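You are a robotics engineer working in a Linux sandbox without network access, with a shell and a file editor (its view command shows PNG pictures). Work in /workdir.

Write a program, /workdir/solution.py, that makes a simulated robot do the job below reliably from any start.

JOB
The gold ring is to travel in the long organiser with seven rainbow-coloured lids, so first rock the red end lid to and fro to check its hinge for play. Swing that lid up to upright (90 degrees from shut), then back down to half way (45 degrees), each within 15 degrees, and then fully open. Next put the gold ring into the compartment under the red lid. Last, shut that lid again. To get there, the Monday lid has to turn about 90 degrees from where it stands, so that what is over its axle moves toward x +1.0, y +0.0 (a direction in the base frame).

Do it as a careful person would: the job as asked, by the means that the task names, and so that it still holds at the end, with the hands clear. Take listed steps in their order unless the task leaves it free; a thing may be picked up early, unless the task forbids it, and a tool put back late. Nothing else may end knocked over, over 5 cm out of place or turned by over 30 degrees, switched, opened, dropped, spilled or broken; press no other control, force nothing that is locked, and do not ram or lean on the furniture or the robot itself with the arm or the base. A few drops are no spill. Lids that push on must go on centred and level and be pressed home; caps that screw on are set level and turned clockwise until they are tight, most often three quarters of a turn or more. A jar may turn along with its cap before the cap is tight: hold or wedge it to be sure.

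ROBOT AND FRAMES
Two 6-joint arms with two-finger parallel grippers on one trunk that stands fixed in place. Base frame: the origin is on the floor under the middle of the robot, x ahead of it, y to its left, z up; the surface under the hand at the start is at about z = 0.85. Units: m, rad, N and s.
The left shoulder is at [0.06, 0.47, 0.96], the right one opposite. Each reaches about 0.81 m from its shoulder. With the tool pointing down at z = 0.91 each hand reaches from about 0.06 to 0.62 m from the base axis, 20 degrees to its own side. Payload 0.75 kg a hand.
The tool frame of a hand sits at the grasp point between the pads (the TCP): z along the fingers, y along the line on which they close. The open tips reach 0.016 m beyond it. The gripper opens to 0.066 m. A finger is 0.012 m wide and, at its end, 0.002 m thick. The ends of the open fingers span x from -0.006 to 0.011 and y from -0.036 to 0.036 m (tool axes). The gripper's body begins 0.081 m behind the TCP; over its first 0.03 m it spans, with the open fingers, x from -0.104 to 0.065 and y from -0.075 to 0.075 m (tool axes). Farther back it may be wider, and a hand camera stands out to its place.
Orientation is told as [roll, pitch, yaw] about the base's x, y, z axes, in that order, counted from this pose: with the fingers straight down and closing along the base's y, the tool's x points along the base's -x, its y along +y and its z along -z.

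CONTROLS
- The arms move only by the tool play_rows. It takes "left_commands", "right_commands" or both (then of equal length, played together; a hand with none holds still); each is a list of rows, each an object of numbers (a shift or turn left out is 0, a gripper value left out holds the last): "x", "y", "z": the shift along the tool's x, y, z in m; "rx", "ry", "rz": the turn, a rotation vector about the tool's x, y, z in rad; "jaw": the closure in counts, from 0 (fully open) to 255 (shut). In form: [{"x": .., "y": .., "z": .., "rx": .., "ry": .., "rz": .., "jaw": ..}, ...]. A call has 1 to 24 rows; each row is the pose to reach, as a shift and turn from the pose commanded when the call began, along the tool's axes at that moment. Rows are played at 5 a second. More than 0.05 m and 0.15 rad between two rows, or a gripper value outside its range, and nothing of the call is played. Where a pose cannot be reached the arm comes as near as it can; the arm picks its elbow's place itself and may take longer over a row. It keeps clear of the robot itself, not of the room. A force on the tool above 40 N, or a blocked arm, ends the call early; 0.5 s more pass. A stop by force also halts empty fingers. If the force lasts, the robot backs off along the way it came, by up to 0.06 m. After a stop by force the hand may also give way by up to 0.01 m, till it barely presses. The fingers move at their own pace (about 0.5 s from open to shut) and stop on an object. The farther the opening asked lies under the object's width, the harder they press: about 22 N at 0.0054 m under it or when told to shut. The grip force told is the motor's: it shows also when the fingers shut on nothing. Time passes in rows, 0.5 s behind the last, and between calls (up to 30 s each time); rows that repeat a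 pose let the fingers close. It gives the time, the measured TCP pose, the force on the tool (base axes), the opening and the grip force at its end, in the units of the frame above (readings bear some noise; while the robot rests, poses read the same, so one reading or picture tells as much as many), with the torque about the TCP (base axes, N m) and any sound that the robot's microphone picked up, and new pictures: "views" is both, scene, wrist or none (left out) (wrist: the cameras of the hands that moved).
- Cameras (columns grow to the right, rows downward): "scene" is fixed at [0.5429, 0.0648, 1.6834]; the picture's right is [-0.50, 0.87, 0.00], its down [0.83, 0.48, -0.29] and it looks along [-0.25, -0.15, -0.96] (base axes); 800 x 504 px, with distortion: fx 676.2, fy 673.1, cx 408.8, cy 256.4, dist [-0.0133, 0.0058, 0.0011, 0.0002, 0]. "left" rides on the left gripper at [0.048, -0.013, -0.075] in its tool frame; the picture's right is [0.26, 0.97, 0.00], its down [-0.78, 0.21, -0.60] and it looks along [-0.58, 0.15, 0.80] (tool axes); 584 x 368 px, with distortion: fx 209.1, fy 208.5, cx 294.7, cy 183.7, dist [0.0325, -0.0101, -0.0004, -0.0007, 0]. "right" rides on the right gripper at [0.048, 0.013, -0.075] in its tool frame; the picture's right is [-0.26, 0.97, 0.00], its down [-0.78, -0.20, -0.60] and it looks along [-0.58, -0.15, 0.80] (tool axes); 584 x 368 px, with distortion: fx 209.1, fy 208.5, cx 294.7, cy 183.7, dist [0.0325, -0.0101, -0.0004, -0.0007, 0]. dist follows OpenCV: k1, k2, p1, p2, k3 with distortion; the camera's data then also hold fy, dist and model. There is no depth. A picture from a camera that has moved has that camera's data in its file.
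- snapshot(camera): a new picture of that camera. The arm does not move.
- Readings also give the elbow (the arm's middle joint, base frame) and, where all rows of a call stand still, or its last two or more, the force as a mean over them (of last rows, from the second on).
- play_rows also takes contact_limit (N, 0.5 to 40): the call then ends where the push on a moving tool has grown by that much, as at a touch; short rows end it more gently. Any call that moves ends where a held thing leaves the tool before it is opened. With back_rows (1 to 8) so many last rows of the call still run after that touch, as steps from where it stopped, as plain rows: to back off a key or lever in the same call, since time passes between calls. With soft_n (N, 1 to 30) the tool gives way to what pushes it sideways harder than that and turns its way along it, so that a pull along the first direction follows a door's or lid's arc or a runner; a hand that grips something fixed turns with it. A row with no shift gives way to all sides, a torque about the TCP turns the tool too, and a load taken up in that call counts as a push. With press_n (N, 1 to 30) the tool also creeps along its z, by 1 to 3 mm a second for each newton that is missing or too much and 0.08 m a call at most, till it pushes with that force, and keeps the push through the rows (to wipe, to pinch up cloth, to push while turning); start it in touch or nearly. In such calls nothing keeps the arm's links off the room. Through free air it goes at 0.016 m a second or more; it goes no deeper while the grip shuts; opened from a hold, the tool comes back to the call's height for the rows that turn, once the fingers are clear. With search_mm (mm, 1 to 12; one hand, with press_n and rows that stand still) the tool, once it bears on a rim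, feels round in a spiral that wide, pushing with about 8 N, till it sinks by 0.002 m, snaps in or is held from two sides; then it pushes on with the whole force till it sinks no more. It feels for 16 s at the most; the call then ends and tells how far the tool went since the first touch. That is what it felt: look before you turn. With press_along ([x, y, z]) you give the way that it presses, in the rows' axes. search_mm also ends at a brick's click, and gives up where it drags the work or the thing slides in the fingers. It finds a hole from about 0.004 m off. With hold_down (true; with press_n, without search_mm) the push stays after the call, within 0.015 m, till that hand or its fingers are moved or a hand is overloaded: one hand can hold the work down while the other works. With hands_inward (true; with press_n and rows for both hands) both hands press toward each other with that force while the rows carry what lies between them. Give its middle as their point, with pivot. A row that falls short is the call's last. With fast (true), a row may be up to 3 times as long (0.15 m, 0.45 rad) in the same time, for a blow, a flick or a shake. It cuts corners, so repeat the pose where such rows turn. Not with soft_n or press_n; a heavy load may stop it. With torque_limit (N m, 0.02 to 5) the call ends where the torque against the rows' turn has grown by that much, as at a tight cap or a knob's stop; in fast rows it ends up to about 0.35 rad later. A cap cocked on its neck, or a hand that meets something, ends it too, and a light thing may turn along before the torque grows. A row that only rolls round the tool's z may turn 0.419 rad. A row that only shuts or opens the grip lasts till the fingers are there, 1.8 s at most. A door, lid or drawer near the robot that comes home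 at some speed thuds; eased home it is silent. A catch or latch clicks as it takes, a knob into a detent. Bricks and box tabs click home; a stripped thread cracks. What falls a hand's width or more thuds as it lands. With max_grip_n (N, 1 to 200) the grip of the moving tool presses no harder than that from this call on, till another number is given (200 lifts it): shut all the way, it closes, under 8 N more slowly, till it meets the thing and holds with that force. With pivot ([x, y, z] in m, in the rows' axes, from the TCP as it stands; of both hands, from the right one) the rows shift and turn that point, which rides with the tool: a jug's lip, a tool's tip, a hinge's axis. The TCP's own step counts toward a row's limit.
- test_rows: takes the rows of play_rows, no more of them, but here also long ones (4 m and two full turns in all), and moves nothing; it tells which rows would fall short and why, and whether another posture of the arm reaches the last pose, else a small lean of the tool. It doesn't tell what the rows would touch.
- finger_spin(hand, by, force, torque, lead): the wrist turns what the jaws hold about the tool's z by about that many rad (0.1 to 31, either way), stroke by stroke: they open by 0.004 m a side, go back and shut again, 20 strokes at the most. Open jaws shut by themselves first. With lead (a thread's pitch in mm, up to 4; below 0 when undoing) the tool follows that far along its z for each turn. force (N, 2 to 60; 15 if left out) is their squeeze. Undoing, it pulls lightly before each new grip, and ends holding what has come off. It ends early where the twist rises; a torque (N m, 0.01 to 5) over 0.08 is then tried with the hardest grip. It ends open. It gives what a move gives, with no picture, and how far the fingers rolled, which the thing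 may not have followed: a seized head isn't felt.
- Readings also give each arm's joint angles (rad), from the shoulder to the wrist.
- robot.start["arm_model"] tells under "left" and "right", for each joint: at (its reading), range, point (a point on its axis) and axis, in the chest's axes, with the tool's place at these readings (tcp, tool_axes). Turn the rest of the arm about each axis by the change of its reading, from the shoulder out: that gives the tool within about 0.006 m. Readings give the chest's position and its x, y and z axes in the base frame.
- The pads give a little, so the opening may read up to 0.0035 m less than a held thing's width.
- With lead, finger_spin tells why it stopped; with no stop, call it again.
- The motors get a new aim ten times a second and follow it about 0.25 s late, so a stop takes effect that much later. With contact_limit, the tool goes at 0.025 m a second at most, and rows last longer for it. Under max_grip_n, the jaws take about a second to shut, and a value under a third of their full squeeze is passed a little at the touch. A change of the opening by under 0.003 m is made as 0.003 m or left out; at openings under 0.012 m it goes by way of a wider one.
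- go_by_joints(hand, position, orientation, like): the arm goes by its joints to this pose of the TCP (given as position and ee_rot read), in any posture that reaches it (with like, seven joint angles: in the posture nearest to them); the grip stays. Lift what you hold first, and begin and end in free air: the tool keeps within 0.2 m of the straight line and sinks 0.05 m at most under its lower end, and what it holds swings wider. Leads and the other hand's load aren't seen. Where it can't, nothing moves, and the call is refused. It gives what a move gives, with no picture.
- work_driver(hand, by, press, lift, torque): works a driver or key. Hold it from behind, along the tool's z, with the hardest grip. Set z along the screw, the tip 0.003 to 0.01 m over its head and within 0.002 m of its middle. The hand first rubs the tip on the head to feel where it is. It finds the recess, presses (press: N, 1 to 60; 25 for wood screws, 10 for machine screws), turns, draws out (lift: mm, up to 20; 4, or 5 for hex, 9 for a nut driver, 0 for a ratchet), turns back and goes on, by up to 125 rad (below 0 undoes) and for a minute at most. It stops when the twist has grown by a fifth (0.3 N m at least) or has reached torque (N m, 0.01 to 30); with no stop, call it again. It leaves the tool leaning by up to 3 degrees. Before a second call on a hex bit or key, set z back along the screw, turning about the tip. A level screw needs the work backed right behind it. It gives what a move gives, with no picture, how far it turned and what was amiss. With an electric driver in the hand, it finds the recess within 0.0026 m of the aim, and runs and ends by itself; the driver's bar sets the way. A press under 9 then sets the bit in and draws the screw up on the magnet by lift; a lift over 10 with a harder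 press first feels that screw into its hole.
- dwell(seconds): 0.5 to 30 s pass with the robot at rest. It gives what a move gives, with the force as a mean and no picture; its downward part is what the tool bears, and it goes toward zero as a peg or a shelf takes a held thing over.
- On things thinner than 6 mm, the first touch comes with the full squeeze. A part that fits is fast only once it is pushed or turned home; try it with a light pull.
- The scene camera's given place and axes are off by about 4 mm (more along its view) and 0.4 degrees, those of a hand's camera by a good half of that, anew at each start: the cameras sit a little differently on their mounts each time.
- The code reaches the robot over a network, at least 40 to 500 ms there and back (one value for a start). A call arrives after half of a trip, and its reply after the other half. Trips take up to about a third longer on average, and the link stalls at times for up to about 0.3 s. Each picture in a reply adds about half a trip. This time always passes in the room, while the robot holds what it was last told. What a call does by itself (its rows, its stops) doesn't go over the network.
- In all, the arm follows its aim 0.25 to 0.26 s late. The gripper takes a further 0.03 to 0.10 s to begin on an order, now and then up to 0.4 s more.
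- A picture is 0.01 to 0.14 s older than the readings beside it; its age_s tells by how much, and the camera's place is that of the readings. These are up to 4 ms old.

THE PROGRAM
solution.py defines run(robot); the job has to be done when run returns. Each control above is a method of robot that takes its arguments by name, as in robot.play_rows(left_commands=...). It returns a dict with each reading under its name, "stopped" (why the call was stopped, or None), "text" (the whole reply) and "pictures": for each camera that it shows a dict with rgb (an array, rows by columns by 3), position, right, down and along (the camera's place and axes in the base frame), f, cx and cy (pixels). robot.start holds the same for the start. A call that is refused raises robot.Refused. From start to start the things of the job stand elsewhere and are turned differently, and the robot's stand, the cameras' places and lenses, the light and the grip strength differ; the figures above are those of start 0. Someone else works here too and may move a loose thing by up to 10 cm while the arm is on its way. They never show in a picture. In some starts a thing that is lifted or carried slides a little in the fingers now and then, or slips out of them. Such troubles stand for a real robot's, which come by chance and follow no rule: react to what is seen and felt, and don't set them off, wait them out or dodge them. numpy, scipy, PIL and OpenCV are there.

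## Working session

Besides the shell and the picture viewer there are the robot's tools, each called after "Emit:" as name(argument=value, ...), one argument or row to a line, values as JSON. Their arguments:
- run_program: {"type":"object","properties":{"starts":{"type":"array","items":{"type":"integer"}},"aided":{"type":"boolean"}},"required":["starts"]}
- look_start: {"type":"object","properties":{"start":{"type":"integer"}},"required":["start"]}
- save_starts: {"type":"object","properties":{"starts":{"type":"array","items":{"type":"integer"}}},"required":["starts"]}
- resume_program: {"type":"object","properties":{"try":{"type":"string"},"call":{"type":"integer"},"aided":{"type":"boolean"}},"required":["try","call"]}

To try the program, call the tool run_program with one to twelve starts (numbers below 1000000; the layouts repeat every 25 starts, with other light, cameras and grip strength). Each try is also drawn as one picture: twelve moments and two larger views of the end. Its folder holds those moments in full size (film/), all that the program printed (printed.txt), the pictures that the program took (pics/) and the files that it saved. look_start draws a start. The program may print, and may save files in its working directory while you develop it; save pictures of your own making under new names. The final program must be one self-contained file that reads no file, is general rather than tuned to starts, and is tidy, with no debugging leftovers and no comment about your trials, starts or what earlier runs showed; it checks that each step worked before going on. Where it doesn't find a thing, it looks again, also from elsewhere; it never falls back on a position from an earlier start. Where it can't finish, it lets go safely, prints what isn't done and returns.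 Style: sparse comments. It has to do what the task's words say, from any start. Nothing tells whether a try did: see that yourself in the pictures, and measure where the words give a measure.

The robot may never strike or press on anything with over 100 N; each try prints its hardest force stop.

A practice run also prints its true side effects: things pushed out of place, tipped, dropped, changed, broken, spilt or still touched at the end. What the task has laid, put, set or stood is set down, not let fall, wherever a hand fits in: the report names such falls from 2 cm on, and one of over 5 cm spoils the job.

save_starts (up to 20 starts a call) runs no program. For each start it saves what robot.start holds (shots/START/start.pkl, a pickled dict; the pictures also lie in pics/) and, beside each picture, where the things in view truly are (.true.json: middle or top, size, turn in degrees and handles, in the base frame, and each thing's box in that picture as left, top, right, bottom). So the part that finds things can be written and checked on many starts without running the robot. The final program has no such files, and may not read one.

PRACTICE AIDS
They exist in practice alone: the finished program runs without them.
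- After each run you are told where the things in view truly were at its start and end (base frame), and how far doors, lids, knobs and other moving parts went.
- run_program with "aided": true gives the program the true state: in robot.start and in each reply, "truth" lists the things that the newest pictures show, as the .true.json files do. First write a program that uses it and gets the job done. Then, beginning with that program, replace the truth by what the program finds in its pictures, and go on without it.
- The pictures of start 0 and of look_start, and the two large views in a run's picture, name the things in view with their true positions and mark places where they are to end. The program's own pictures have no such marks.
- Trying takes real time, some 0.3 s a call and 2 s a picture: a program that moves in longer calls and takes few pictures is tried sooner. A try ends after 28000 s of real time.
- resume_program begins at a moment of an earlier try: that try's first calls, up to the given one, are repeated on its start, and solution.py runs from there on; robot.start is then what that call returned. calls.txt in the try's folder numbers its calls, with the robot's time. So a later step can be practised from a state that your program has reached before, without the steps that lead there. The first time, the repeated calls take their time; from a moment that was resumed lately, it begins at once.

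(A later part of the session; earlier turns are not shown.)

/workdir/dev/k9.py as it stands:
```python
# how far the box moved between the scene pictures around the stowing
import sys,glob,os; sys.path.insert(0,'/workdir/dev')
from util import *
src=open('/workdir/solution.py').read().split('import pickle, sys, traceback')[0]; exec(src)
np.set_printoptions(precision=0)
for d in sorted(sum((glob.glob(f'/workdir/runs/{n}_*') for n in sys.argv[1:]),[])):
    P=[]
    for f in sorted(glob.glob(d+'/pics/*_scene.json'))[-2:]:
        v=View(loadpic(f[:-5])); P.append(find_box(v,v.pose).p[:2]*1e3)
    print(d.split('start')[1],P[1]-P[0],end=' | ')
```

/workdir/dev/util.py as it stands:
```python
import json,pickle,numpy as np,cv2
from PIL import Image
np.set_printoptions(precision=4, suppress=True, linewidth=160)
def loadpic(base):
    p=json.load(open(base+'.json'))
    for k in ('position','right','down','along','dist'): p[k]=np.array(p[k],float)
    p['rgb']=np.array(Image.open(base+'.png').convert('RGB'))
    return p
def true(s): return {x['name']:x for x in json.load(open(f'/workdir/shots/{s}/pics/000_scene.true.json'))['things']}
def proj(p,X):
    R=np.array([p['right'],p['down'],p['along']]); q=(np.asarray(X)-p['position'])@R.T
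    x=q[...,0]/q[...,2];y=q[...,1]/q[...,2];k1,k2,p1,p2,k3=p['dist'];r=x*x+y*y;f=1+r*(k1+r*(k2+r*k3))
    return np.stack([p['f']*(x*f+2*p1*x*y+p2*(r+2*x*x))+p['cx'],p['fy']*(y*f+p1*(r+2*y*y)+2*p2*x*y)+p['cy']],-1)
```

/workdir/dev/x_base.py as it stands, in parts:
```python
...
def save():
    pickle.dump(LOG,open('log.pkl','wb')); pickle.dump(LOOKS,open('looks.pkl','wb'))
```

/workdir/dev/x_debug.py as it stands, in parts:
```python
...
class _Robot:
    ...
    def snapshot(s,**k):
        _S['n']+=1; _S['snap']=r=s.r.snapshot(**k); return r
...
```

Emit:
run_program(
  starts=[2017,3012,3013,3015,3016,3017,3018],
)

```text
start 2017: the program ran to its end; ended at 171 s after 119 calls; force stops 0; side effects: none; picture: runs/041_start2017/film.png
truly, at the start (base frame, m): Monday lid middle [0.527, 0.014, 0.876], turned to -0.0 degrees (shut 0.0, open 120.0); gold ring middle [0.523, 0.136, 0.853], turned -21.0 degrees; Monday compartment top [0.53, 0.014, 0.853], turned -90.0 degrees; travel bottle cap middle [0.66, 0.23, 0.968], turned -80.0 degrees; travel bottle middle [0.66, 0.23, 0.911], turned -80.0 degrees; Tuesday lid middle [0.527, -0.021, 0.876], turned to -0.0 degrees (shut 0.0, open 120.0); Friday lid middle [0.527, -0.125, 0.876], turned to -0.0 degrees (shut 0.0, open 120.0); Thursday lid middle [0.527, -0.09, 0.876], turned to -0.0 degrees (shut 0.0, open 120.0); mixing cup middle [0.65, 0.12, 0.885], turned -90.0 degrees; Saturday lid middle [0.527, -0.159, 0.876], turned to -0.0 degrees (shut 0.0, open 120.0); Wednesday lid middle [0.527, -0.056, 0.876], turned to -0.0 degrees (shut 0.0, open 120.0); Sunday lid middle [0.527, -0.194, 0.876], turned to -0.0 degrees (shut 0.0, open 120.0); weekly pill organiser middle [0.53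, -0.09, 0.862], turned -90.0 degrees; measuring jug middle [0.68, 0.38, 0.922], turned 110.0 degrees; hand wash bottle pump middle [0.765, 0.13, 1.009], slid to -0.0 (shut 0.0, open 0.012); lavender oil bottle cap middle [0.78, 0.23, 0.963], turned -90.0 degrees
truly, at the end (base frame, m): Monday lid middle [0.533, 0.015, 0.876], turned to -0.0 degrees (shut 0.0, open 120.0); Monday compartment top [0.536, 0.015, 0.853], turned -91.0 degrees; Sunday lid middle [0.529, -0.193, 0.876], turned to -0.0 degrees (shut 0.0, open 120.0); Saturday lid middle [0.529, -0.158, 0.876], turned to -0.0 degrees (shut 0.0, open 120.0); Friday lid middle [0.53, -0.124, 0.876], turned to -0.0 degrees (shut 0.0, open 120.0); Thursday lid middle [0.531, -0.089, 0.876], turned to -0.0 degrees (shut 0.0, open 120.0); weekly pill organiser middle [0.534, -0.089, 0.862], turned -91.0 degrees; Wednesday lid middle [0.531, -0.054, 0.876], turned to -0.0 degrees (shut 0.0, open 120.0); Tuesday lid middle [0.532, -0.02, 0.876], turned to -0.0 degrees (shut 0.0, open 120.0); travel bottle middle [0.66, 0.23, 0.911], turned -80.0 degrees
truly, parts that move: Monday lid turns from 0 (shut) to 120 (open) degrees: -0 at the start, -0 to 120 on the way, -0 at the end; Tuesday lid turns from 0 (shut) to 120 (open) degrees: -0 at the start, -0 to -0 on the way, -0 at the end; Friday lid turns from 0 (shut) to 120 (open) degrees: -0 at the start, -0 to -0 on the way, -0 at the end; Thursday lid turns from 0 (shut) to 120 (open) degrees: -0 at the start, -0 to -0 on the way, -0 at the end; Saturday lid turns from 0 (shut) to 120 (open) degrees: -0 at the start, -0 to -0 on the way, -0 at the end; Wednesday lid turns from 0 (shut) to 120 (open) degrees: -0 at the start, -0 to -0 on the way, -0 at the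 end; Sunday lid turns from 0 (shut) to 120 (open) degrees: -0 at the start, -0 to -0 on the way, -0 at the end; hand wash bottle pump slides from 0 (shut) to 12 (open) mm: -0 at the start, -0 to -0 on the way, -0 at the end
Done.

start 3012: the program ran to its end; ended at 198 s after 145 calls; force stops 0; side effects: none; picture: runs/041_start3012/film.png
truly, at the start (base frame, m): Monday lid middle [0.477, -0.086, 0.876], turned to -0.0 degrees (shut 0.0, open 120.0); gold ring middle [0.421, -0.072, 0.853], turned -27.0 degrees; Monday compartment top [0.48, -0.086, 0.853], turned -90.0 degrees; Friday lid middle [0.477, -0.225, 0.876], turned to -0.0 degrees (shut 0.0, open 120.0); Saturday lid middle [0.477, -0.259, 0.876], turned to -0.0 degrees (shut 0.0, open 120.0); Thursday lid middle [0.477, -0.19, 0.876], turned to -0.0 degrees (shut 0.0, open 120.0); Sunday lid middle [0.477, -0.294, 0.876], turned to -0.0 degrees (shut 0.0, open 120.0); Wednesday lid middle [0.477, -0.155, 0.876], turned to -0.0 degrees (shut 0.0, open 120.0); weekly pill organiser middle [0.48, -0.19, 0.862], turned -90.0 degrees; Tuesday lid middle [0.477, -0.121, 0.876], turned to -0.0 degrees (shut 0.0, open 120.0); travel bottle cap middle [0.61, 0.13, 0.968], turned -80.0 degrees; mixing cup middle [0.6, 0.02, 0.885], turned -90.0 degrees; travel bottle middle [0.61, 0.13, 0.911], turned -80.0 degrees; sponge middle [0.62, -0.41, 0.866]; vitamin caplet middle [0.693, -0.145, 0.857], turned -90.0 degrees; vitamin caplet middle [0.693, -0.12, 0.857], turned -90.0 degrees
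truly, at the end (base frame, m): Monday lid middle [0.476, -0.082, 0.876], turned to -0.0 degrees (shut 0.0, open 120.0); gold ring middle [0.482, -0.078, 0.856], turned 57.0 degrees; Monday compartment top [0.48, -0.082, 0.853], turned -90.0 degrees; Sunday lid middle [0.477, -0.289, 0.876], turned to -0.0 degrees (shut 0.0, open 120.0); Saturday lid middle [0.477, -0.255, 0.876], turned to -0.0 degrees (shut 0.0, open 120.0); Friday lid middle [0.477, -0.22, 0.876], turned to -0.0 degrees (shut 0.0, open 120.0); Thursday lid middle [0.477, -0.186, 0.876], turned to -0.0 degrees (shut 0.0, open 120.0); Wednesday lid middle [0.477, -0.151, 0.876], turned to -0.0 degrees (shut 0.0, open 120.0); weekly pill organiser middle [0.48, -0.186, 0.862], turned -90.0 degrees; Tuesday lid middle [0.477, -0.117, 0.876], turned to -0.0 degrees (shut 0.0, open 120.0); travel bottle cap middle [0.61, 0.13, 0.968], turned -80.0 degrees; measuring jug middle [0.63, 0.28, 0.922], turned 110.0 degrees; sponge middle [0.62, -0.41, 0.866]; travel bottle middle [0.61, 0.13, 0.911], turned -80.0 degrees
truly, parts that move: Monday lid turns from 0 (shut) to 120 (open) degrees: -0 at the start, -0 to 120 on the way, -0 at the end; Friday lid turns from 0 (shut) to 120 (open) degrees: -0 at the start, -0 to -0 on the way, -0 at the end; Saturday lid turns from 0 (shut) to 120 (open) degrees: -0 at the start, -0 to -0 on the way, -0 at the end; Thursday lid turns from 0 (shut) to 120 (open) degrees: -0 at the start, -0 to -0 on the way, -0 at the end; Sunday lid turns from 0 (shut) to 120 (open) degrees: -0 at the start, -0 to -0 on the way, -0 at the end; Wednesday lid turns from 0 (shut) to 120 (open) degrees: -0 at the start, -0 to -0 on the way, -0 at the end; Tuesday lid turns from 0 (shut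) to 120 (open) degrees: -0 at the start, -0 to -0 on the way, -0 at the end
Done.

start 3013: the program ran to its end; ended at 207 s after 114 calls; force stops 0; side effects: none; picture: runs/041_start3013/film.png
truly, at the start (base frame, m): Monday lid middle [0.527, -0.036, 0.876], turned to -0.0 degrees (shut 0.0, open 120.0); gold ring middle [0.368, -0.011, 0.853], turned 109.0 degrees; Monday compartment top [0.53, -0.036, 0.853], turned -90.0 degrees; Thursday lid middle [0.527, -0.14, 0.876], turned to -0.0 degrees (shut 0.0, open 120.0); Wednesday lid middle [0.527, -0.106, 0.876], turned to -0.0 degrees (shut 0.0, open 120.0); Friday lid middle [0.527, -0.175, 0.876], turned to -0.0 degrees (shut 0.0, open 120.0); Tuesday lid middle [0.527, -0.071, 0.876], turned to -0.0 degrees (shut 0.0, open 120.0); Saturday lid middle [0.527, -0.209, 0.876], turned to -0.0 degrees (shut 0.0, open 120.0); weekly pill organiser middle [0.53, -0.14, 0.862], turned -90.0 degrees; Sunday lid middle [0.527, -0.244, 0.876], turned to -0.0 degrees (shut 0.0, open 120.0); travel bottle cap middle [0.66, 0.18, 0.968], turned -80.0 degrees; mixing cup middle [0.65, 0.07, 0.885], turned -90.0 degrees; travel bottle middle [0.66, 0.18, 0.911], turned -80.0 degrees
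truly, at the end (base frame, m): Monday lid middle [0.521, -0.06, 0.876], turned to -0.0 degrees (shut 0.0, open 120.0); Monday compartment top [0.524, -0.06, 0.853], turned -88.0 degrees; Sunday lid middle [0.527, -0.267, 0.876], turned to -0.0 degrees (shut 0.0, open 120.0); Saturday lid middle [0.526, -0.232, 0.876], turned to -0.0 degrees (shut 0.0, open 120.0); Friday lid middle [0.525, -0.198, 0.876], turned to -0.0 degrees (shut 0.0, open 120.0); Thursday lid middle [0.524, -0.163, 0.876], turned to -0.0 degrees (shut 0.0, open 120.0); weekly pill organiser middle [0.527, -0.163, 0.862], turned -88.0 degrees; Wednesday lid middle [0.523, -0.129, 0.876], turned to -0.0 degrees (shut 0.0, open 120.0); Tuesday lid middle [0.522, -0.094, 0.876], turned to -0.0 degrees (shut 0.0, open 120.0); travel bottle cap middle [0.66, 0.18, 0.968], turned -80.0 degrees
truly, parts that move: Monday lid turns from 0 (shut) to 120 (open) degrees: -0 at the start, -0 to 120 on the way, -0 at the end; Thursday lid turns from 0 (shut) to 120 (open) degrees: -0 at the start, -0 to -0 on the way, -0 at the end; Wednesday lid turns from 0 (shut) to 120 (open) degrees: -0 at the start, -0 to -0 on the way, -0 at the end; Friday lid turns from 0 (shut) to 120 (open) degrees: -0 at the start, -0 to -0 on the way, -0 at the end; Tuesday lid turns from 0 (shut) to 120 (open) degrees: -0 at the start, -0 to -0 on the way, -0 at the end; Saturday lid turns from 0 (shut) to 120 (open) degrees: -0 at the start, -0 to -0 on the way, -0 at the end; Sunday lid turns from 0 (shut) to 120 (open) degrees: -0 at the start, -0 to -0 on the way, -0 at the end
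Done.

start 3015: the program ran to its end; ended at 199 s after 116 calls; force stops 0; side effects: none; picture: runs/041_start3015/film.png
truly, at the start (base frame, m): Monday lid middle [0.527, -0.036, 0.876], turned to -0.0 degrees (shut 0.0, open 120.0); gold ring middle [0.477, -0.009, 0.853], turned 62.0 degrees; Monday compartment top [0.53, -0.036, 0.853], turned -90.0 degrees; Wednesday lid middle [0.527, -0.105, 0.876], turned to -0.0 degrees (shut 0.0, open 120.0); Thursday lid middle [0.527, -0.14, 0.876], turned to -0.0 degrees (shut 0.0, open 120.0); Tuesday lid middle [0.527, -0.071, 0.876], turned to -0.0 degrees (shut 0.0, open 120.0); Friday lid middle [0.527, -0.175, 0.876], turned to -0.0 degrees (shut 0.0, open 120.0); Saturday lid middle [0.527, -0.209, 0.876], turned to -0.0 degrees (shut 0.0, open 120.0); weekly pill organiser middle [0.53, -0.14, 0.862], turned -90.0 degrees; Sunday lid middle [0.527, -0.244, 0.876], turned to -0.0 degrees (shut 0.0, open 120.0); travel bottle cap middle [0.66, 0.18, 0.968], turned -80.0 degrees; mixing cup middle [0.65, 0.07, 0.885], turned -90.0 degrees; travel bottle middle [0.66, 0.18, 0.911], turned -80.0 degrees
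truly, at the end (base frame, m): Monday lid middle [0.531, -0.031, 0.876], turned to -0.0 degrees (shut 0.0, open 120.0); gold ring middle [0.535, -0.034, 0.856], turned 116.0 degrees; Monday compartment top [0.534, -0.031, 0.853], turned -91.0 degrees; Sunday lid middle [0.526, -0.238, 0.876], turned to -0.0 degrees (shut 0.0, open 120.0); Saturday lid middle [0.527, -0.203, 0.876], turned to -0.0 degrees (shut 0.0, open 120.0); Friday lid middle [0.528, -0.169, 0.876], turned to -0.0 degrees (shut 0.0, open 120.0); Thursday lid middle [0.528, -0.134, 0.876], turned to -0.0 degrees (shut 0.0, open 120.0); weekly pill organiser middle [0.532, -0.134, 0.862], turned -91.0 degrees; Wednesday lid middle [0.529, -0.1, 0.876], turned to -0.0 degrees (shut 0.0, open 120.0); Tuesday lid middle [0.53, -0.065, 0.876], turned to -0.0 degrees (shut 0.0, open 120.0); travel bottle cap middle [0.66, 0.18, 0.968], turned -80.0 degrees
truly, parts that move: Monday lid turns from 0 (shut) to 120 (open) degrees: -0 at the start, -0 to 120 on the way, -0 at the end; Wednesday lid turns from 0 (shut) to 120 (open) degrees: -0 at the start, -0 to -0 on the way, -0 at the end; Thursday lid turns from 0 (shut) to 120 (open) degrees: -0 at the start, -0 to -0 on the way, -0 at the end; Tuesday lid turns from 0 (shut) to 120 (open) degrees: -0 at the start, -0 to -0 on the way, -0 at the end; Friday lid turns from 0 (shut) to 120 (open) degrees: -0 at the start, -0 to -0 on the way, -0 at the end; Saturday lid turns from 0 (shut) to 120 (open) degrees: -0 at the start, -0 to -0 on the way, -0 at the end; Sunday lid turns from 0 (shut) to 120 (open) degrees: -0 at the start, -0 to -0 on the way, -0 at the end
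Done.

start 3016: the program ran to its end; ended at 171 s after 119 calls; force stops 0; side effects: none; picture: runs/041_start3016/film.png
truly, at the start (base frame, m): Monday lid middle [0.477, 0.014, 0.876], turned to -0.0 degrees (shut 0.0, open 120.0); gold ring middle [0.458, 0.077, 0.853], turned -62.0 degrees; Monday compartment top [0.48, 0.014, 0.853], turned -90.0 degrees; Friday lid middle [0.477, -0.125, 0.876], turned to -0.0 degrees (shut 0.0, open 120.0); Saturday lid middle [0.477, -0.159, 0.876], turned to -0.0 degrees (shut 0.0, open 120.0); Thursday lid middle [0.477, -0.09, 0.876], turned to -0.0 degrees (shut 0.0, open 120.0); Sunday lid middle [0.477, -0.194, 0.876], turned to -0.0 degrees (shut 0.0, open 120.0); Wednesday lid middle [0.477, -0.056, 0.876], turned to -0.0 degrees (shut 0.0, open 120.0); weekly pill organiser middle [0.48, -0.09, 0.862], turned -90.0 degrees; Tuesday lid middle [0.477, -0.021, 0.876], turned to -0.0 degrees (shut 0.0, open 120.0); travel bottle cap middle [0.61, 0.23, 0.968], turned -80.0 degrees; mixing cup middle [0.6, 0.12, 0.885], turned -90.0 degrees; travel bottle middle [0.61, 0.23, 0.911], turned -80.0 degrees; sponge middle [0.62, -0.31, 0.866]; hand wash bottle pump middle [0.715, 0.13, 1.009], slid to -0.0 (shut 0.0, open 0.012); measuring jug middle [0.63, 0.38, 0.922], turned 110.0 degrees
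truly, at the end (base frame, m): Monday lid middle [0.479, 0.018, 0.876], turned to -0.0 degrees (shut 0.0, open 120.0); Monday compartment top [0.482, 0.018, 0.853], turned -90.0 degrees; Sunday lid middle [0.477, -0.189, 0.876], turned to -0.0 degrees (shut 0.0, open 120.0); Saturday lid middle [0.478, -0.154, 0.876], turned to -0.0 degrees (shut 0.0, open 120.0); Friday lid middle [0.478, -0.12, 0.876], turned to -0.0 degrees (shut 0.0, open 120.0); Thursday lid middle [0.478, -0.085, 0.876], turned to -0.0 degrees (shut 0.0, open 120.0); weekly pill organiser middle [0.482, -0.085, 0.862], turned -90.0 degrees; Wednesday lid middle [0.479, -0.051, 0.876], turned to -0.0 degrees (shut 0.0, open 120.0); Tuesday lid middle [0.479, -0.016, 0.876], turned to -0.0 degrees (shut 0.0, open 120.0); sponge middle [0.62, -0.31, 0.866]; mixing cup middle [0.6, 0.12, 0.885], turned -90.0 degrees
truly, parts that move: Monday lid turns from 0 (shut) to 120 (open) degrees: -0 at the start, -0 to 120 on the way, -0 at the end; Friday lid turns from 0 (shut) to 120 (open) degrees: -0 at the start, -0 to -0 on the way, -0 at the end; Saturday lid turns from 0 (shut) to 120 (open) degrees: -0 at the start, -0 to -0 on the way, -0 at the end; Thursday lid turns from 0 (shut) to 120 (open) degrees: -0 at the start, -0 to -0 on the way, -0 at the end; Sunday lid turns from 0 (shut) to 120 (open) degrees: -0 at the start, -0 to -0 on the way, -0 at the end; Wednesday lid turns from 0 (shut) to 120 (open) degrees: -0 at the start, -0 to -0 on the way, -0 at the end; Tuesday lid turns from 0 (shut) to 120 (open) degrees: -0 at the start, -0 to -0 on the way, -0 at the end; hand wash bottle pump slides from 0 (shut) to 12 (open) mm: -0 at the start, -0 to -0 on the way, -0 at the end
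Done.

start 3017: the program ran to its end; ended at 173 s after 111 calls; force stops 0; side effects: none; picture: runs/041_start3017/film.png
truly, at the start (base frame, m): Monday lid middle [0.527, 0.014, 0.876], turned to -0.0 degrees (shut 0.0, open 120.0); gold ring middle [0.523, 0.136, 0.853], turned -21.0 degrees; Monday compartment top [0.53, 0.014, 0.853], turned -90.0 degrees; Thursday lid middle [0.527, -0.09, 0.876], turned to -0.0 degrees (shut 0.0, open 120.0); Wednesday lid middle [0.527, -0.055, 0.876], turned to -0.0 degrees (shut 0.0, open 120.0); Friday lid middle [0.527, -0.125, 0.876], turned to -0.0 degrees (shut 0.0, open 120.0); Tuesday lid middle [0.527, -0.021, 0.876], turned to -0.0 degrees (shut 0.0, open 120.0); Saturday lid middle [0.527, -0.159, 0.876], turned to -0.0 degrees (shut 0.0, open 120.0); weekly pill organiser middle [0.53, -0.09, 0.862], turned -90.0 degrees; Sunday lid middle [0.527, -0.194, 0.876], turned to -0.0 degrees (shut 0.0, open 120.0); travel bottle cap middle [0.66, 0.23, 0.968], turned -80.0 degrees; travel bottle middle [0.66, 0.23, 0.911], turned -80.0 degrees; mixing cup middle [0.65, 0.12, 0.885], turned -90.0 degrees
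truly, at the end (base frame, m): Monday lid middle [0.533, 0.015, 0.876], turned to -0.0 degrees (shut 0.0, open 120.0); Monday compartment top [0.537, 0.015, 0.853], turned -91.0 degrees; Sunday lid middle [0.531, -0.192, 0.876], turned to -0.0 degrees (shut 0.0, open 120.0); Saturday lid middle [0.531, -0.158, 0.876], turned to -0.0 degrees (shut 0.0, open 120.0); Friday lid middle [0.531, -0.123, 0.876], turned to -0.0 degrees (shut 0.0, open 120.0); Thursday lid middle [0.532, -0.089, 0.876], turned to -0.0 degrees (shut 0.0, open 120.0); weekly pill organiser middle [0.535, -0.089, 0.862], turned -91.0 degrees; Wednesday lid middle [0.532, -0.054, 0.876], turned to -0.0 degrees (shut 0.0, open 120.0); travel bottle cap middle [0.66, 0.23, 0.968], turned -80.0 degrees; Tuesday lid middle [0.533, -0.02, 0.876], turned to -0.0 degrees (shut 0.0, open 120.0); travel bottle middle [0.66, 0.23, 0.911], turned -80.0 degrees
truly, parts that move: Monday lid turns from 0 (shut) to 120 (open) degrees: -0 at the start, -0 to 120 on the way, -0 at the end; Thursday lid turns from 0 (shut) to 120 (open) degrees: -0 at the start, -0 to -0 on the way, -0 at the end; Wednesday lid turns from 0 (shut) to 120 (open) degrees: -0 at the start, -0 to -0 on the way, -0 at the end; Friday lid turns from 0 (shut) to 120 (open) degrees: -0 at the start, -0 to -0 on the way, -0 at the end; Tuesday lid turns from 0 (shut) to 120 (open) degrees: -0 at the start, -0 to -0 on the way, -0 at the end; Saturday lid turns from 0 (shut) to 120 (open) degrees: -0 at the start, -0 to -0 on the way, -0 at the end; Sunday lid turns from 0 (shut) to 120 (open) degrees: -0 at the start, -0 to -0 on the way, -0 at the end; hand wash bottle pump slides from 0 (shut) to 12 (open) mm: -0 at the start, -0 to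 -0 on the way, -0 at the end
Done.

start 3018: the program ran to its end; ended at 204 s after 118 calls; force stops 0; side effects: none; picture: runs/041_start3018/film.png
truly, at the start (base frame, m): Monday lid middle [0.477, -0.036, 0.876], turned to -0.0 degrees (shut 0.0, open 120.0); gold ring middle [0.346, -0.13, 0.853], turned 153.0 degrees; Monday compartment top [0.48, -0.036, 0.853], turned -90.0 degrees; Tuesday lid middle [0.477, -0.071, 0.876], turned to -0.0 degrees (shut 0.0, open 120.0); Saturday lid middle [0.477, -0.209, 0.876], turned to -0.0 degrees (shut 0.0, open 120.0); Friday lid middle [0.477, -0.175, 0.876], turned to -0.0 degrees (shut 0.0, open 120.0); Sunday lid middle [0.477, -0.244, 0.876], turned to -0.0 degrees (shut 0.0, open 120.0); Thursday lid middle [0.477, -0.14, 0.876], turned to -0.0 degrees (shut 0.0, open 120.0); Wednesday lid middle [0.477, -0.105, 0.876], turned to -0.0 degrees (shut 0.0, open 120.0); weekly pill organiser middle [0.48, -0.14, 0.862], turned -90.0 degrees; travel bottle cap middle [0.61, 0.18, 0.968], turned -80.0 degrees; mixing cup middle [0.6, 0.07, 0.885], turned -90.0 degrees; travel bottle middle [0.61, 0.18, 0.911], turned -80.0 degrees; hand wash bottle pump middle [0.715, 0.08, 1.009], slid to -0.0 (shut 0.0, open 0.012); measuring jug middle [0.63, 0.33, 0.922], turned 110.0 degrees
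truly, at the end (base frame, m): Monday lid middle [0.479, -0.038, 0.876], turned to -0.0 degrees (shut 0.0, open 120.0); gold ring middle [0.482, -0.036, 0.856], turned 151.0 degrees; Monday compartment top [0.482, -0.038, 0.853], turned -88.0 degrees; Sunday lid middle [0.485, -0.245, 0.876], turned to -0.0 degrees (shut 0.0, open 120.0); Saturday lid middle [0.484, -0.211, 0.876], turned to -0.0 degrees (shut 0.0, open 120.0); Friday lid middle [0.483, -0.176, 0.876], turned to -0.0 degrees (shut 0.0, open 120.0); Thursday lid middle [0.482, -0.142, 0.876], turned to -0.0 degrees (shut 0.0, open 120.0); weekly pill organiser middle [0.485, -0.141, 0.862], turned -88.0 degrees; Wednesday lid middle [0.481, -0.107, 0.876], turned to -0.0 degrees (shut 0.0, open 120.0); Tuesday lid middle [0.48, -0.072, 0.876], turned to -0.0 degrees (shut 0.0, open 120.0); travel bottle cap middle [0.61, 0.18, 0.968], turned -80.0 degrees; measuring jug middle [0.63, 0.33, 0.922], turned 110.0 degrees; travel bottle middle [0.61, 0.18, 0.911], turned -80.0 degrees; sponge middle [0.62, -0.36, 0.866]
truly, parts that move: Monday lid turns from 0 (shut) to 120 (open) degrees: -0 at the start, -0 to 120 on the way, -0 at the end; Tuesday lid turns from 0 (shut) to 120 (open) degrees: -0 at the start, -0 to -0 on the way, -0 at the end; Saturday lid turns from 0 (shut) to 120 (open) degrees: -0 at the start, -0 to -0 on the way, -0 at the end; Friday lid turns from 0 (shut) to 120 (open) degrees: -0 at the start, -0 to -0 on the way, -0 at the end; Sunday lid turns from 0 (shut) to 120 (open) degrees: -0 at the start, -0 to -0 on the way, -0 at the end; Thursday lid turns from 0 (shut) to 120 (open) degrees: -0 at the start, -0 to -0 on the way, -0 at the end; Wednesday lid turns from 0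 (shut) to 120 (open) degrees: -0 at the start, -0 to -0 on the way, -0 at the end; hand wash bottle pump slides from 0 (shut) to 12 (open) mm: -0 at the start, -0 to -0 on the way, -0 at the end
Done.
```

```bash
cd /workdir; python3 dev/k9.py 041; echo; sed -n '/== put_ring/,/== shut/p' runs/041_start3013/log.txt | cut -c1-110;  sed -n '/== put_ring/,/== shut/p' runs/041_start3018/log.txt | cut -c1-110 | tail -12; grep plan runs/041_start3013/log.txt; grep -n '' runs/041_start3013/calls.txt | sed -n '84,96p' | tr '\n' ';'
```

```text
2017 [1. 0.] | 3012 [0. 1.] | 3013 [-13. -27.] | 3015 [-0. -1.] | 3016 [1. 1.] | 3017 [1. 2.] | 3018 [-3.  0.] | 
[80] == put_ring ['right']
[81]    r move err [-1.  -0.3 -4.6] F [-3.  -0.8  4. ] el 1.56
[82]    r move err [2.6 0.2 3. ] F [-1.4 -0.4 -8.5] el 1.55
[83] look d [ 4.5 -1.4  5.5] [ 0.7 -0.6 -0.3] ang None 
[84]    r move err [-0.7  0.7 -1.8] F [-19.  -13.   -1.2] el 1.13
[85] look d [-0.3  1.4 -1.4] [-0.5  0.3  0.5] ang 114.1 
[86]    r move err [-0.2  2.  -0.5] F [-13.2  -8.7   3.4] el 1.11
[87]    r move err [-0.5  0.4 -2.6] F [19.4 15.  -5. ] el 1.12
[88]    r move err [1.  0.3 1.8] F [-3.2 -1.5 -7.7] el 1.11
[89]    r move err [-0.1  0.4  0.5] F [ 7.2  4.2 -5.4] el 1.11
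[90]    r move err [-0.9  0.9 -2.6] F [4.3 2.4 6.2] el 1.12
[91]    r move err [-0.2  0.5 -1.6] F [4.1 3.9 5.9] el 1.13
[92]    r grip 25.5 -> 26.7
[93]    r grip 13.0 -> 13.2
[94]    r move err [-1.4 -0.2 -2.9] F [18.  13.2 -4.6] el 1.23
[95]    r move err [-2.   0.7  5.1] F [8.  8.7 3.3] el 1.92
[96] find_ring in well? True 
[96] find_ring (array([ 532.8, -108.3,  853. ]), 0.03) 
[96] find_ring (array([ 504.1, -111.1,  880. ]), 0.03) 
[96] == shut []
[90]    r move err [-0.8 -0.3 -2.9] F [-17.1 -13.7   0.4] el 1.31
[91]    r move err [ 1.2  0.1 -0.1] F [ 2.   3.7 -6.4] el 1.31
[92]    r move err [ 0.3 -0.8 -1. ] F [-0.8 -0.2  3.9] el 1.32
[93]    r move err [-1.1  0.1 -1.4] F [ 1.2 -0.3  4.6] el 1.33
[94]    r grip 25.5 -> 25.6
[95]    r grip 13.0 -> 13.0
[96]    r move err [ 0.6 -0.  -3.3] F [16.7 14.2 -5.7] el 1.38
[97]    r move err [-0.6  1.1  3.1] F [8.9 9.9 4.5] el 1.90
[98] find_ring in well? True 
[98] find_ring (array([479.6, -27.8, 853. ]), 0.14) 
[98] find_ring (array([483.8, -30.6, 880. ]), 0.13) 
[98] == shut []
[6] plan right take [  8.9  33.  -94. ] put [ 19.9  61.1 -76.6] ring in box [-184.4   24.3  -21. ]
[69] plan right take [  8.9  33.  -94. ] put [ 19.9  61.1 -76.6] ring in box [-189.2   18.6  -21. ]
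84:84 144.4 s play_rows;85:85 144.8 s snapshot;86:86 146.5 s play_rows;87:87 147.8 s play_rows;88:88 149.0 s play_rows;89:89 150.3 s play_rows;90:90 151.7 s play_rows;91:91 152.9 s play_rows;92:92 155.0 s play_rows;93:93 156.6 s play_rows;94:94 158.9 s play_rows;95:95 163.1 s play_rows;96:96 163.6 s snapshot;
```

```bash
cd /workdir; cat > solution.py <<'E'
from PIL import Image
import numpy as np
def run(robot):
    a=robot.snapshot(camera='scene'); b=robot.snapshot(camera='right'); c=robot.snapshot(camera='left')
    for r in (a,b):
        for t in r['truth']:
            if t['name'] in ('Monday lid','gold ring','weekly pill organiser'): print(t['name'],{k:t[k] for k in ('centre','tilt','yaw','now') if k in t})
    print(b['right_position'],b['right_ee_rot'])
    for n,r in (('scene',a),('right',b),('left',c)): Image.fromarray(r['pictures'][n]['rgb']).save(f'see_{n}.png')
E
```

```text
(no output)
```

Emit:
resume_program(
  try="041_start3013",
  call=94,
  aided=true,
)

```text
start 3013: the program crashed; ended at 161 s after 3 calls; force stops 0; side effects: pill box was pushed out of place; pill box is still touched; picture: runs/042_start3013/film.png
truly, at the start (base frame, m): Monday lid middle [0.527, -0.036, 0.876], turned to -0.0 degrees (shut 0.0, open 120.0); gold ring middle [0.368, -0.011, 0.853], turned 109.0 degrees; Monday compartment top [0.53, -0.036, 0.853], turned -90.0 degrees; Thursday lid middle [0.527, -0.14, 0.876], turned to -0.0 degrees (shut 0.0, open 120.0); Wednesday lid middle [0.527, -0.106, 0.876], turned to -0.0 degrees (shut 0.0, open 120.0); Friday lid middle [0.527, -0.175, 0.876], turned to -0.0 degrees (shut 0.0, open 120.0); Tuesday lid middle [0.527, -0.071, 0.876], turned to -0.0 degrees (shut 0.0, open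 120.0); Saturday lid middle [0.527, -0.209, 0.876], turned to -0.0 degrees (shut 0.0, open 120.0); weekly pill organiser middle [0.53, -0.14, 0.862], turned -90.0 degrees; Sunday lid middle [0.527, -0.244, 0.876], turned to -0.0 degrees (shut 0.0, open 120.0); travel bottle cap middle [0.66, 0.18, 0.968], turned -80.0 degrees; mixing cup middle [0.65, 0.07, 0.885], turned -90.0 degrees; travel bottle middle [0.66, 0.18, 0.911], turned -80.0 degrees
truly, at the end (base frame, m): Monday lid middle [0.561, -0.061, 0.917], turned to 120.0 degrees (shut 0.0, open 120.0); Monday compartment top [0.523, -0.058, 0.873], turned -89.0 degrees; Tuesday lid middle [0.52, -0.094, 0.893], turned to -0.0 degrees (shut 0.0, open 120.0); Wednesday lid middle [0.521, -0.129, 0.89], turned to -0.0 degrees (shut 0.0, open 120.0); Thursday lid middle [0.522, -0.163, 0.887], turned to -0.0 degrees (shut 0.0, open 120.0); weekly pill organiser middle [0.525, -0.162, 0.873], turned -89.0 degrees; Friday lid middle [0.522, -0.198, 0.884], turned to -0.0 degrees (shut 0.0, open 120.0); Saturday lid middle [0.523, -0.232, 0.881], turned to -0.0 degrees (shut 0.0, open 120.0); mixing cup middle [0.65, 0.07, 0.885], turned -90.0 degrees; vitamin caplet middle [0.743, -0.07, 0.857], turned -90.0 degrees; vitamin caplet middle [0.743, -0.045, 0.857], turned -90.0 degrees; vitamin caplet middle [0.743, -0.095, 0.857], turned -90.0 degrees; tablet dish middle [0.755, -0.07, 0.855], turned -90.0 degrees; calcium caplet middle [0.767, -0.07, 0.857], turned -90.0 degrees; calcium caplet middle [0.767, -0.045, 0.857], turned -90.0 degrees; calcium caplet middle [0.767, -0.095, 0.857], turned -90.0 degrees
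truly, parts that move: Monday lid turns from 0 (shut) to 120 (open) degrees: -0 at the start, -0 to 120 on the way, 120 at the end; Thursday lid turns from 0 (shut) to 120 (open) degrees: -0 at the start, -0 to -0 on the way, -0 at the end; Wednesday lid turns from 0 (shut) to 120 (open) degrees: -0 at the start, -0 to -0 on the way, -0 at the end; Friday lid turns from 0 (shut) to 120 (open) degrees: -0 at the start, -0 to -0 on the way, -0 at the end; Tuesday lid turns from 0 (shut) to 120 (open) degrees: -0 at the start, -0 to -0 on the way, -0 at the end; Saturday lid turns from 0 (shut) to 120 (open) degrees: -0 at the start, -0 to -0 on the way, -0 at the end; Sunday lid turns from 0 (shut) to 120 (open) degrees: -0 at the start, -0 to -0 on the way, -0 at the end
Monday lid {'centre': [0.561, -0.058, 0.916], 'now': 120.0}
gold ring {'centre': [0.531, -0.055, 0.876], 'tilt': 5, 'yaw': 104.0}
weekly pill organiser {'centre': [0.524, -0.159, 0.873], 'tilt': 5, 'yaw': -89.0}
Monday lid {'centre': [0.561, -0.06, 0.917], 'now': 120.0}
gold ring {'centre': [0.531, -0.058, 0.876], 'tilt': 5, 'yaw': 103.0}
weekly pill organiser {'centre': [0.525, -0.161, 0.873], 'tilt': 5, 'yaw': -89.0}
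Traceback (most recent call last):
  File "solution.py", line 8, in run
    print(b['right_position'],b['right_ee_rot'])
          ~^^^^^^^^^^^^^^^^^^
KeyError: 'right_position'
```

```bash
cd /workdir; ls runs | tail -5; ls runs/042_start3013 runs/042_start3013/pics; cat runs/042_start3013/printed.txt | tail -20; wc -l dev/p_*.py
```

```text
041_start3015
041_start3016
041_start3017
041_start3018
042_start3013
runs/042_start3013:
calls.txt
film
film.png
pics
printed.txt
solution.py

runs/042_start3013/pics:
119_scene.json
119_scene.png
120_right.json
120_right.png
121_left.json
121_left.png
Monday lid {'centre': [0.561, -0.058, 0.916], 'now': 120.0}
gold ring {'centre': [0.531, -0.055, 0.876], 'tilt': 5, 'yaw': 104.0}
weekly pill organiser {'centre': [0.524, -0.159, 0.873], 'tilt': 5, 'yaw': -89.0}
Monday lid {'centre': [0.561, -0.06, 0.917], 'now': 120.0}
gold ring {'centre': [0.531, -0.058, 0.876], 'tilt': 5, 'yaw': 103.0}
weekly pill organiser {'centre': [0.525, -0.161, 0.873], 'tilt': 5, 'yaw': -89.0}
Traceback (most recent call last):
  File "solution.py", line 8, in run
    print(b['right_position'],b['right_ee_rot'])
          ~^^^^^^^^^^^^^^^^^^
KeyError: 'right_position'
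   34 dev/p_arm.py
  125 dev/p_hand.py
   70 dev/p_head.py
  464 dev/p_job.py
   94 dev/p_ring.py
  289 dev/p_vision.py
  262 dev/p_vision_old.py
 1338 total
```

```bash
cd /workdir/dev; cat p_head.py p_arm.py p_hand.py
```

```text
"""Rock the red lid of the pill organiser, put the gold ring under it and shut it."""
import itertools

import cv2
import numpy as np
from scipy.optimize import least_squares
from scipy.spatial.transform import Rotation

COUNTER_Z = 0.85
DOWN = np.diag([-1.0, 1.0, -1.0])
X, Y, Z = np.eye(3)
TIP_X, TIP_Z = 0.0037, 0.016
TIP = np.array([TIP_X, 0, TIP_Z])
FULL_OPENING = 0.066

# Box frame: origin mid-hinge of the red lid, x away from the lids' tabs, y toward the red end.
BOX_HEIGHT, BOX_DEPTH = 0.024, 0.045
LID_LENGTH, LID_WIDTH, LID_THICK, LID_PITCH = 0.052, 0.0325, 0.003, 0.03467
EDGE_BIAS, MAP_CELL = 0.4, 0.0007
RING_RADIUS, RING_HEIGHT, RING_OPENING, RING_SETBACK = 0.011, 0.006, 0.038, 0.004
LID_HUES = np.array([1.0, 24.0, 47.0, 125.0, 174.0, 222.0, 270.0])
LID_HUE_SPAN = np.array([13.0, 11.0, 13.0, 28.0, 20.0, 20.0, 24.0])
LID_MIN_SAT = np.array([0.42, 0.48, 0.48, 0.25, 0.3, 0.33, 0.25])


class Setback(Exception):
    """A step went wrong in a way that a fresh attempt may mend."""


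def turn(axis, degrees):
    return Rotation.from_rotvec(np.radians(degrees) * np.asarray(axis, float)).as_matrix()


def aim(heading, lean, roll):
    """Tool axes with the fingers leaning toward a heading; roll 0 puts the camera on the low side."""
    return turn(Z, heading) @ turn(Y, -lean) @ turn(Z, roll) @ DOWN


def rotvec(matrix):
    return Rotation.from_matrix(matrix).as_rotvec()


def unit(v):
    return v / np.linalg.norm(v, axis=-1, keepdims=True)


class Pose:
    def __init__(self, p=(0, 0, 0), R=np.eye(3)):
        self.p, self.R = np.array(p, float), np.array(R, float)

    def __mul__(self, other):
        return Pose(self(other.p), self.R @ other.R)

    def __call__(self, points):
        return np.asarray(points, float) @ self.R.T + self.p

    def inv(self):
        return Pose(-self.p @ self.R, self.R.T)

    def moved(self, shift, spin=(0, 0, 0)):
        return Pose(self.p + shift, Rotation.from_rotvec(spin).as_matrix() @ self.R)


def between(a, b, shift, spin):
    """Evenly spaced poses from after a up to b."""
    way, twist = b.p - a.p, rotvec(b.R @ a.R.T)
    count = max(1, int(np.ceil(max(np.linalg.norm(way) / shift, np.linalg.norm(twist) / spin))))
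    return [a.moved(way * i / count, twist * i / count) for i in range(1, count + 1)]


class Chain:
    """An arm's kinematics."""

    def __init__(self, model, chest):
        used = [i for i, axis in enumerate(model['axis']) if np.linalg.norm(axis) > 0.5]
        self.used = used
        self.rest = np.array(model['at'])[used]
        self.limits = np.array(model['range'])[used]
        self.points = chest(np.array(model['point'])[used])
        self.axes = unit(np.array(model['axis'])[used] @ chest.R.T)
        self.tool = chest * Pose(model['tcp'], Rotation.from_matrix(np.array(model['tool_axes']).T).as_matrix())

    def forward(self, q):
        turns = Rotation.from_rotvec(self.axes * (q - self.rest)[:, None]).as_matrix()
        p, R, points, axes = np.zeros(3), np.eye(3), [], []
        for point, axis, step in zip(self.points, self.axes, turns):
            points.append(p + R @ point)
            axes.append(R @ axis)
            p, R = p + R @ (point - step @ point), R @ step
        tool = Pose(p, R) * self.tool
        return tool, np.hstack([np.cross(axes, tool.p - np.array(points)), axes]).T

    def solve(self, pose, q):
        """Joint angles for the pose, found from q on, or None."""
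        for _ in range(30):
            tool, J = self.forward(q)
            error = np.r_[pose.p - tool.p, rotvec(pose.R @ tool.R.T)]
            if np.abs(error).max() < 2e-5:
                return q
            step = J.T @ np.linalg.solve(J @ J.T + 1e-5 * np.eye(6), error)
            q = np.clip(q + step * min(1, 0.4 / np.abs(step).max()), *self.limits.T)
        return None


class Hand:
    """Moves an arm by the true pose of its tool, allowing for the joints' friction."""

    def __init__(self, robot, name):
        self.robot, self.name, self.reply, self.other = robot, name, robot.start, None
        self.side = 1 if name == 'left' else -1
        self.chain = Chain(robot.start['arm_model'][name],
                           Pose(robot.start['chest position'], np.array(robot.start['chest axes']).T))
        self.command = self.read
        self.given_mount = self.mount = self.read.inv() * View(robot.start['pictures'][name]).pose
        self.fix = Pose()
        # How far each joint's command leads it while it turns backward and forward.
        self.slack = np.array([[-3, -33, -8, -3, -8, -3], [3, 8, 10, 3, 3, 3]]) / 1000

    @property
    def read(self):
        return Pose(self.reply[self.name + '_position'],
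                    Rotation.from_euler('xyz', self.reply[self.name + '_ee_rot']).as_matrix() @ DOWN)

    @property
    def pose(self):
        return self.read * self.fix

    @property
    def opening(self):
        return self.reply[self.name + '_grip_width']

    @property
    def force(self):
        return np.array(self.reply[self.name + '_force'])

    def joints(self, pose, near=None):
        if near is None:
            near = np.array(self.reply[self.name + '_joint angles'])[self.chain.used]
        q = self.chain.solve(pose, near)
        if q is None:
            raise Setback(f'the {self.name} arm cannot reach')
        return q

    def bend(self, *goals):
        """The elbow's least angle at goals reached in turn, 0 if out of reach. A stretched arm reads forces badly."""
        q, pose, least = self.chain.rest, self.chain.tool, np.pi
        for goal in goals:
            for pose in between(pose, goal * self.fix.inv(), 0.1, 0.5):
                q = self.chain.solve(pose, q)
                if q is None:
                    return 0.0
            least = min(least, q[2] if q[4] > 0.25 and abs(q[5]) < 2.9 else 0.0)
        return least

    def play(self, commands, jaw=None):
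        poses = [pose for a, b in zip([self.command] + commands, commands) for pose in between(a, b, 0.045, 0.14)]
        for first in range(0, len(poses), 24):
            rows = []
            for pose in poses[first:first + 24]:
                step = self.command.inv() * pose
                rows.append(dict(zip(('x', 'y', 'z', 'rx', 'ry', 'rz'), np.r_[step.p, rotvec(step.R)].tolist())))
                if jaw is not None:
                    rows[-1]['jaw'] = jaw
            self.reply = self.other.reply = self.robot.play_rows(**{self.name + '_commands': rows})
            self.command = pose
            if self.reply['stopped']:
                self.command, self.other.command = self.read, self.other.read
                raise Setback(f'the {self.name} arm was stopped')

    def grip(self, opening):
        self.play([self.command] * 3, jaw=round(255 * (1 - opening / FULL_OPENING)))

    def move(self, *goals, step=0.02):
        path = [self.read]
        for goal in goals:
            path += between(path[-1], goal * self.fix.inv(), step, 6 * step)
        q = self.joints(self.read)
        lead = self.joints(self.command) - q
        anchor, way, commands = q, np.zeros(6), []
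        for pose in path[1:]:
            last, q = q, self.joints(pose, q)
            turning = np.abs(q - anchor) > 0.001
            way = np.where(turning, np.sign(q - anchor), way)
            anchor = np.where(turning, q, anchor)
            before, lead = lead, np.select([way < 0, way > 0], self.slack, lead)
            if np.abs(lead - before)[1] > 0.01:
                commands.append(self.chain.forward(last + lead)[0])
            commands.append(self.chain.forward(q + lead)[0])
        self.play(commands)
        return way

    def settle(self, goal, within=0.0012):
        """Goes to a pose in free air as exactly as the arm can, learning its slack."""
        for _ in range(4):
            way = self.move(goal)
            lead = self.joints(self.command) - self.joints(self.read)
            self.slack += 0.6 * (lead - self.slack) * np.array([way < 0, way > 0])
            if np.linalg.norm(self.pose.p - goal.p) < within:
                break

    def shove(self, rise, bias=np.zeros(3)):
        """Moves the command up or down against something, easing off any sideways force."""
        self.play([self.command.moved(rise * Z + 0.0001 * (self.force + bias) * [1, 1, 0])])

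    def bear_down(self, spot):
        """Presses harder on a spot. The soft arm stretches under the load, so the command draws back."""
        outward = unit((spot - self.chain.points[0]) * [1, 1, 0])
        self.play([self.command.moved(0.6 * (spot - self.pose(TIP)) * [1, 1, 0] - 0.007 * (Z + 0.25 * outward))])

    def lower(self, *goals):
        """Sinks to the last pose, or until the fingers rest on something."""
        self.move(*goals, step=0.004)
        for _ in range(4):
            if self.pose.p[2] < goals[-1].p[2] + 0.001 or self.force[2] > 11:
                break
            self.shove(-0.003)

    def park(self):
        rest = Pose([0.25, 0.29 * self.side, COUNTER_Z + 0.21], DOWN)
        if np.linalg.norm(self.pose.p - rest.p) > 0.03:
            back = self.pose.moved(-0.025 * self.pose.R[:, 2])
            self.move(back, back.moved(max(0.001, COUNTER_Z + 0.12 - back.p[2]) * Z), rest, step=0.03)

    def view(self):
        view = View(self.robot.snapshot(camera=self.name)['pictures'][self.name])
        view.read = view.pose * self.given_mount.inv()
        if self.mount is self.given_mount:
            self.mount = find_mount(view, self.mount, self.opening) or self.mount
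        return view
```

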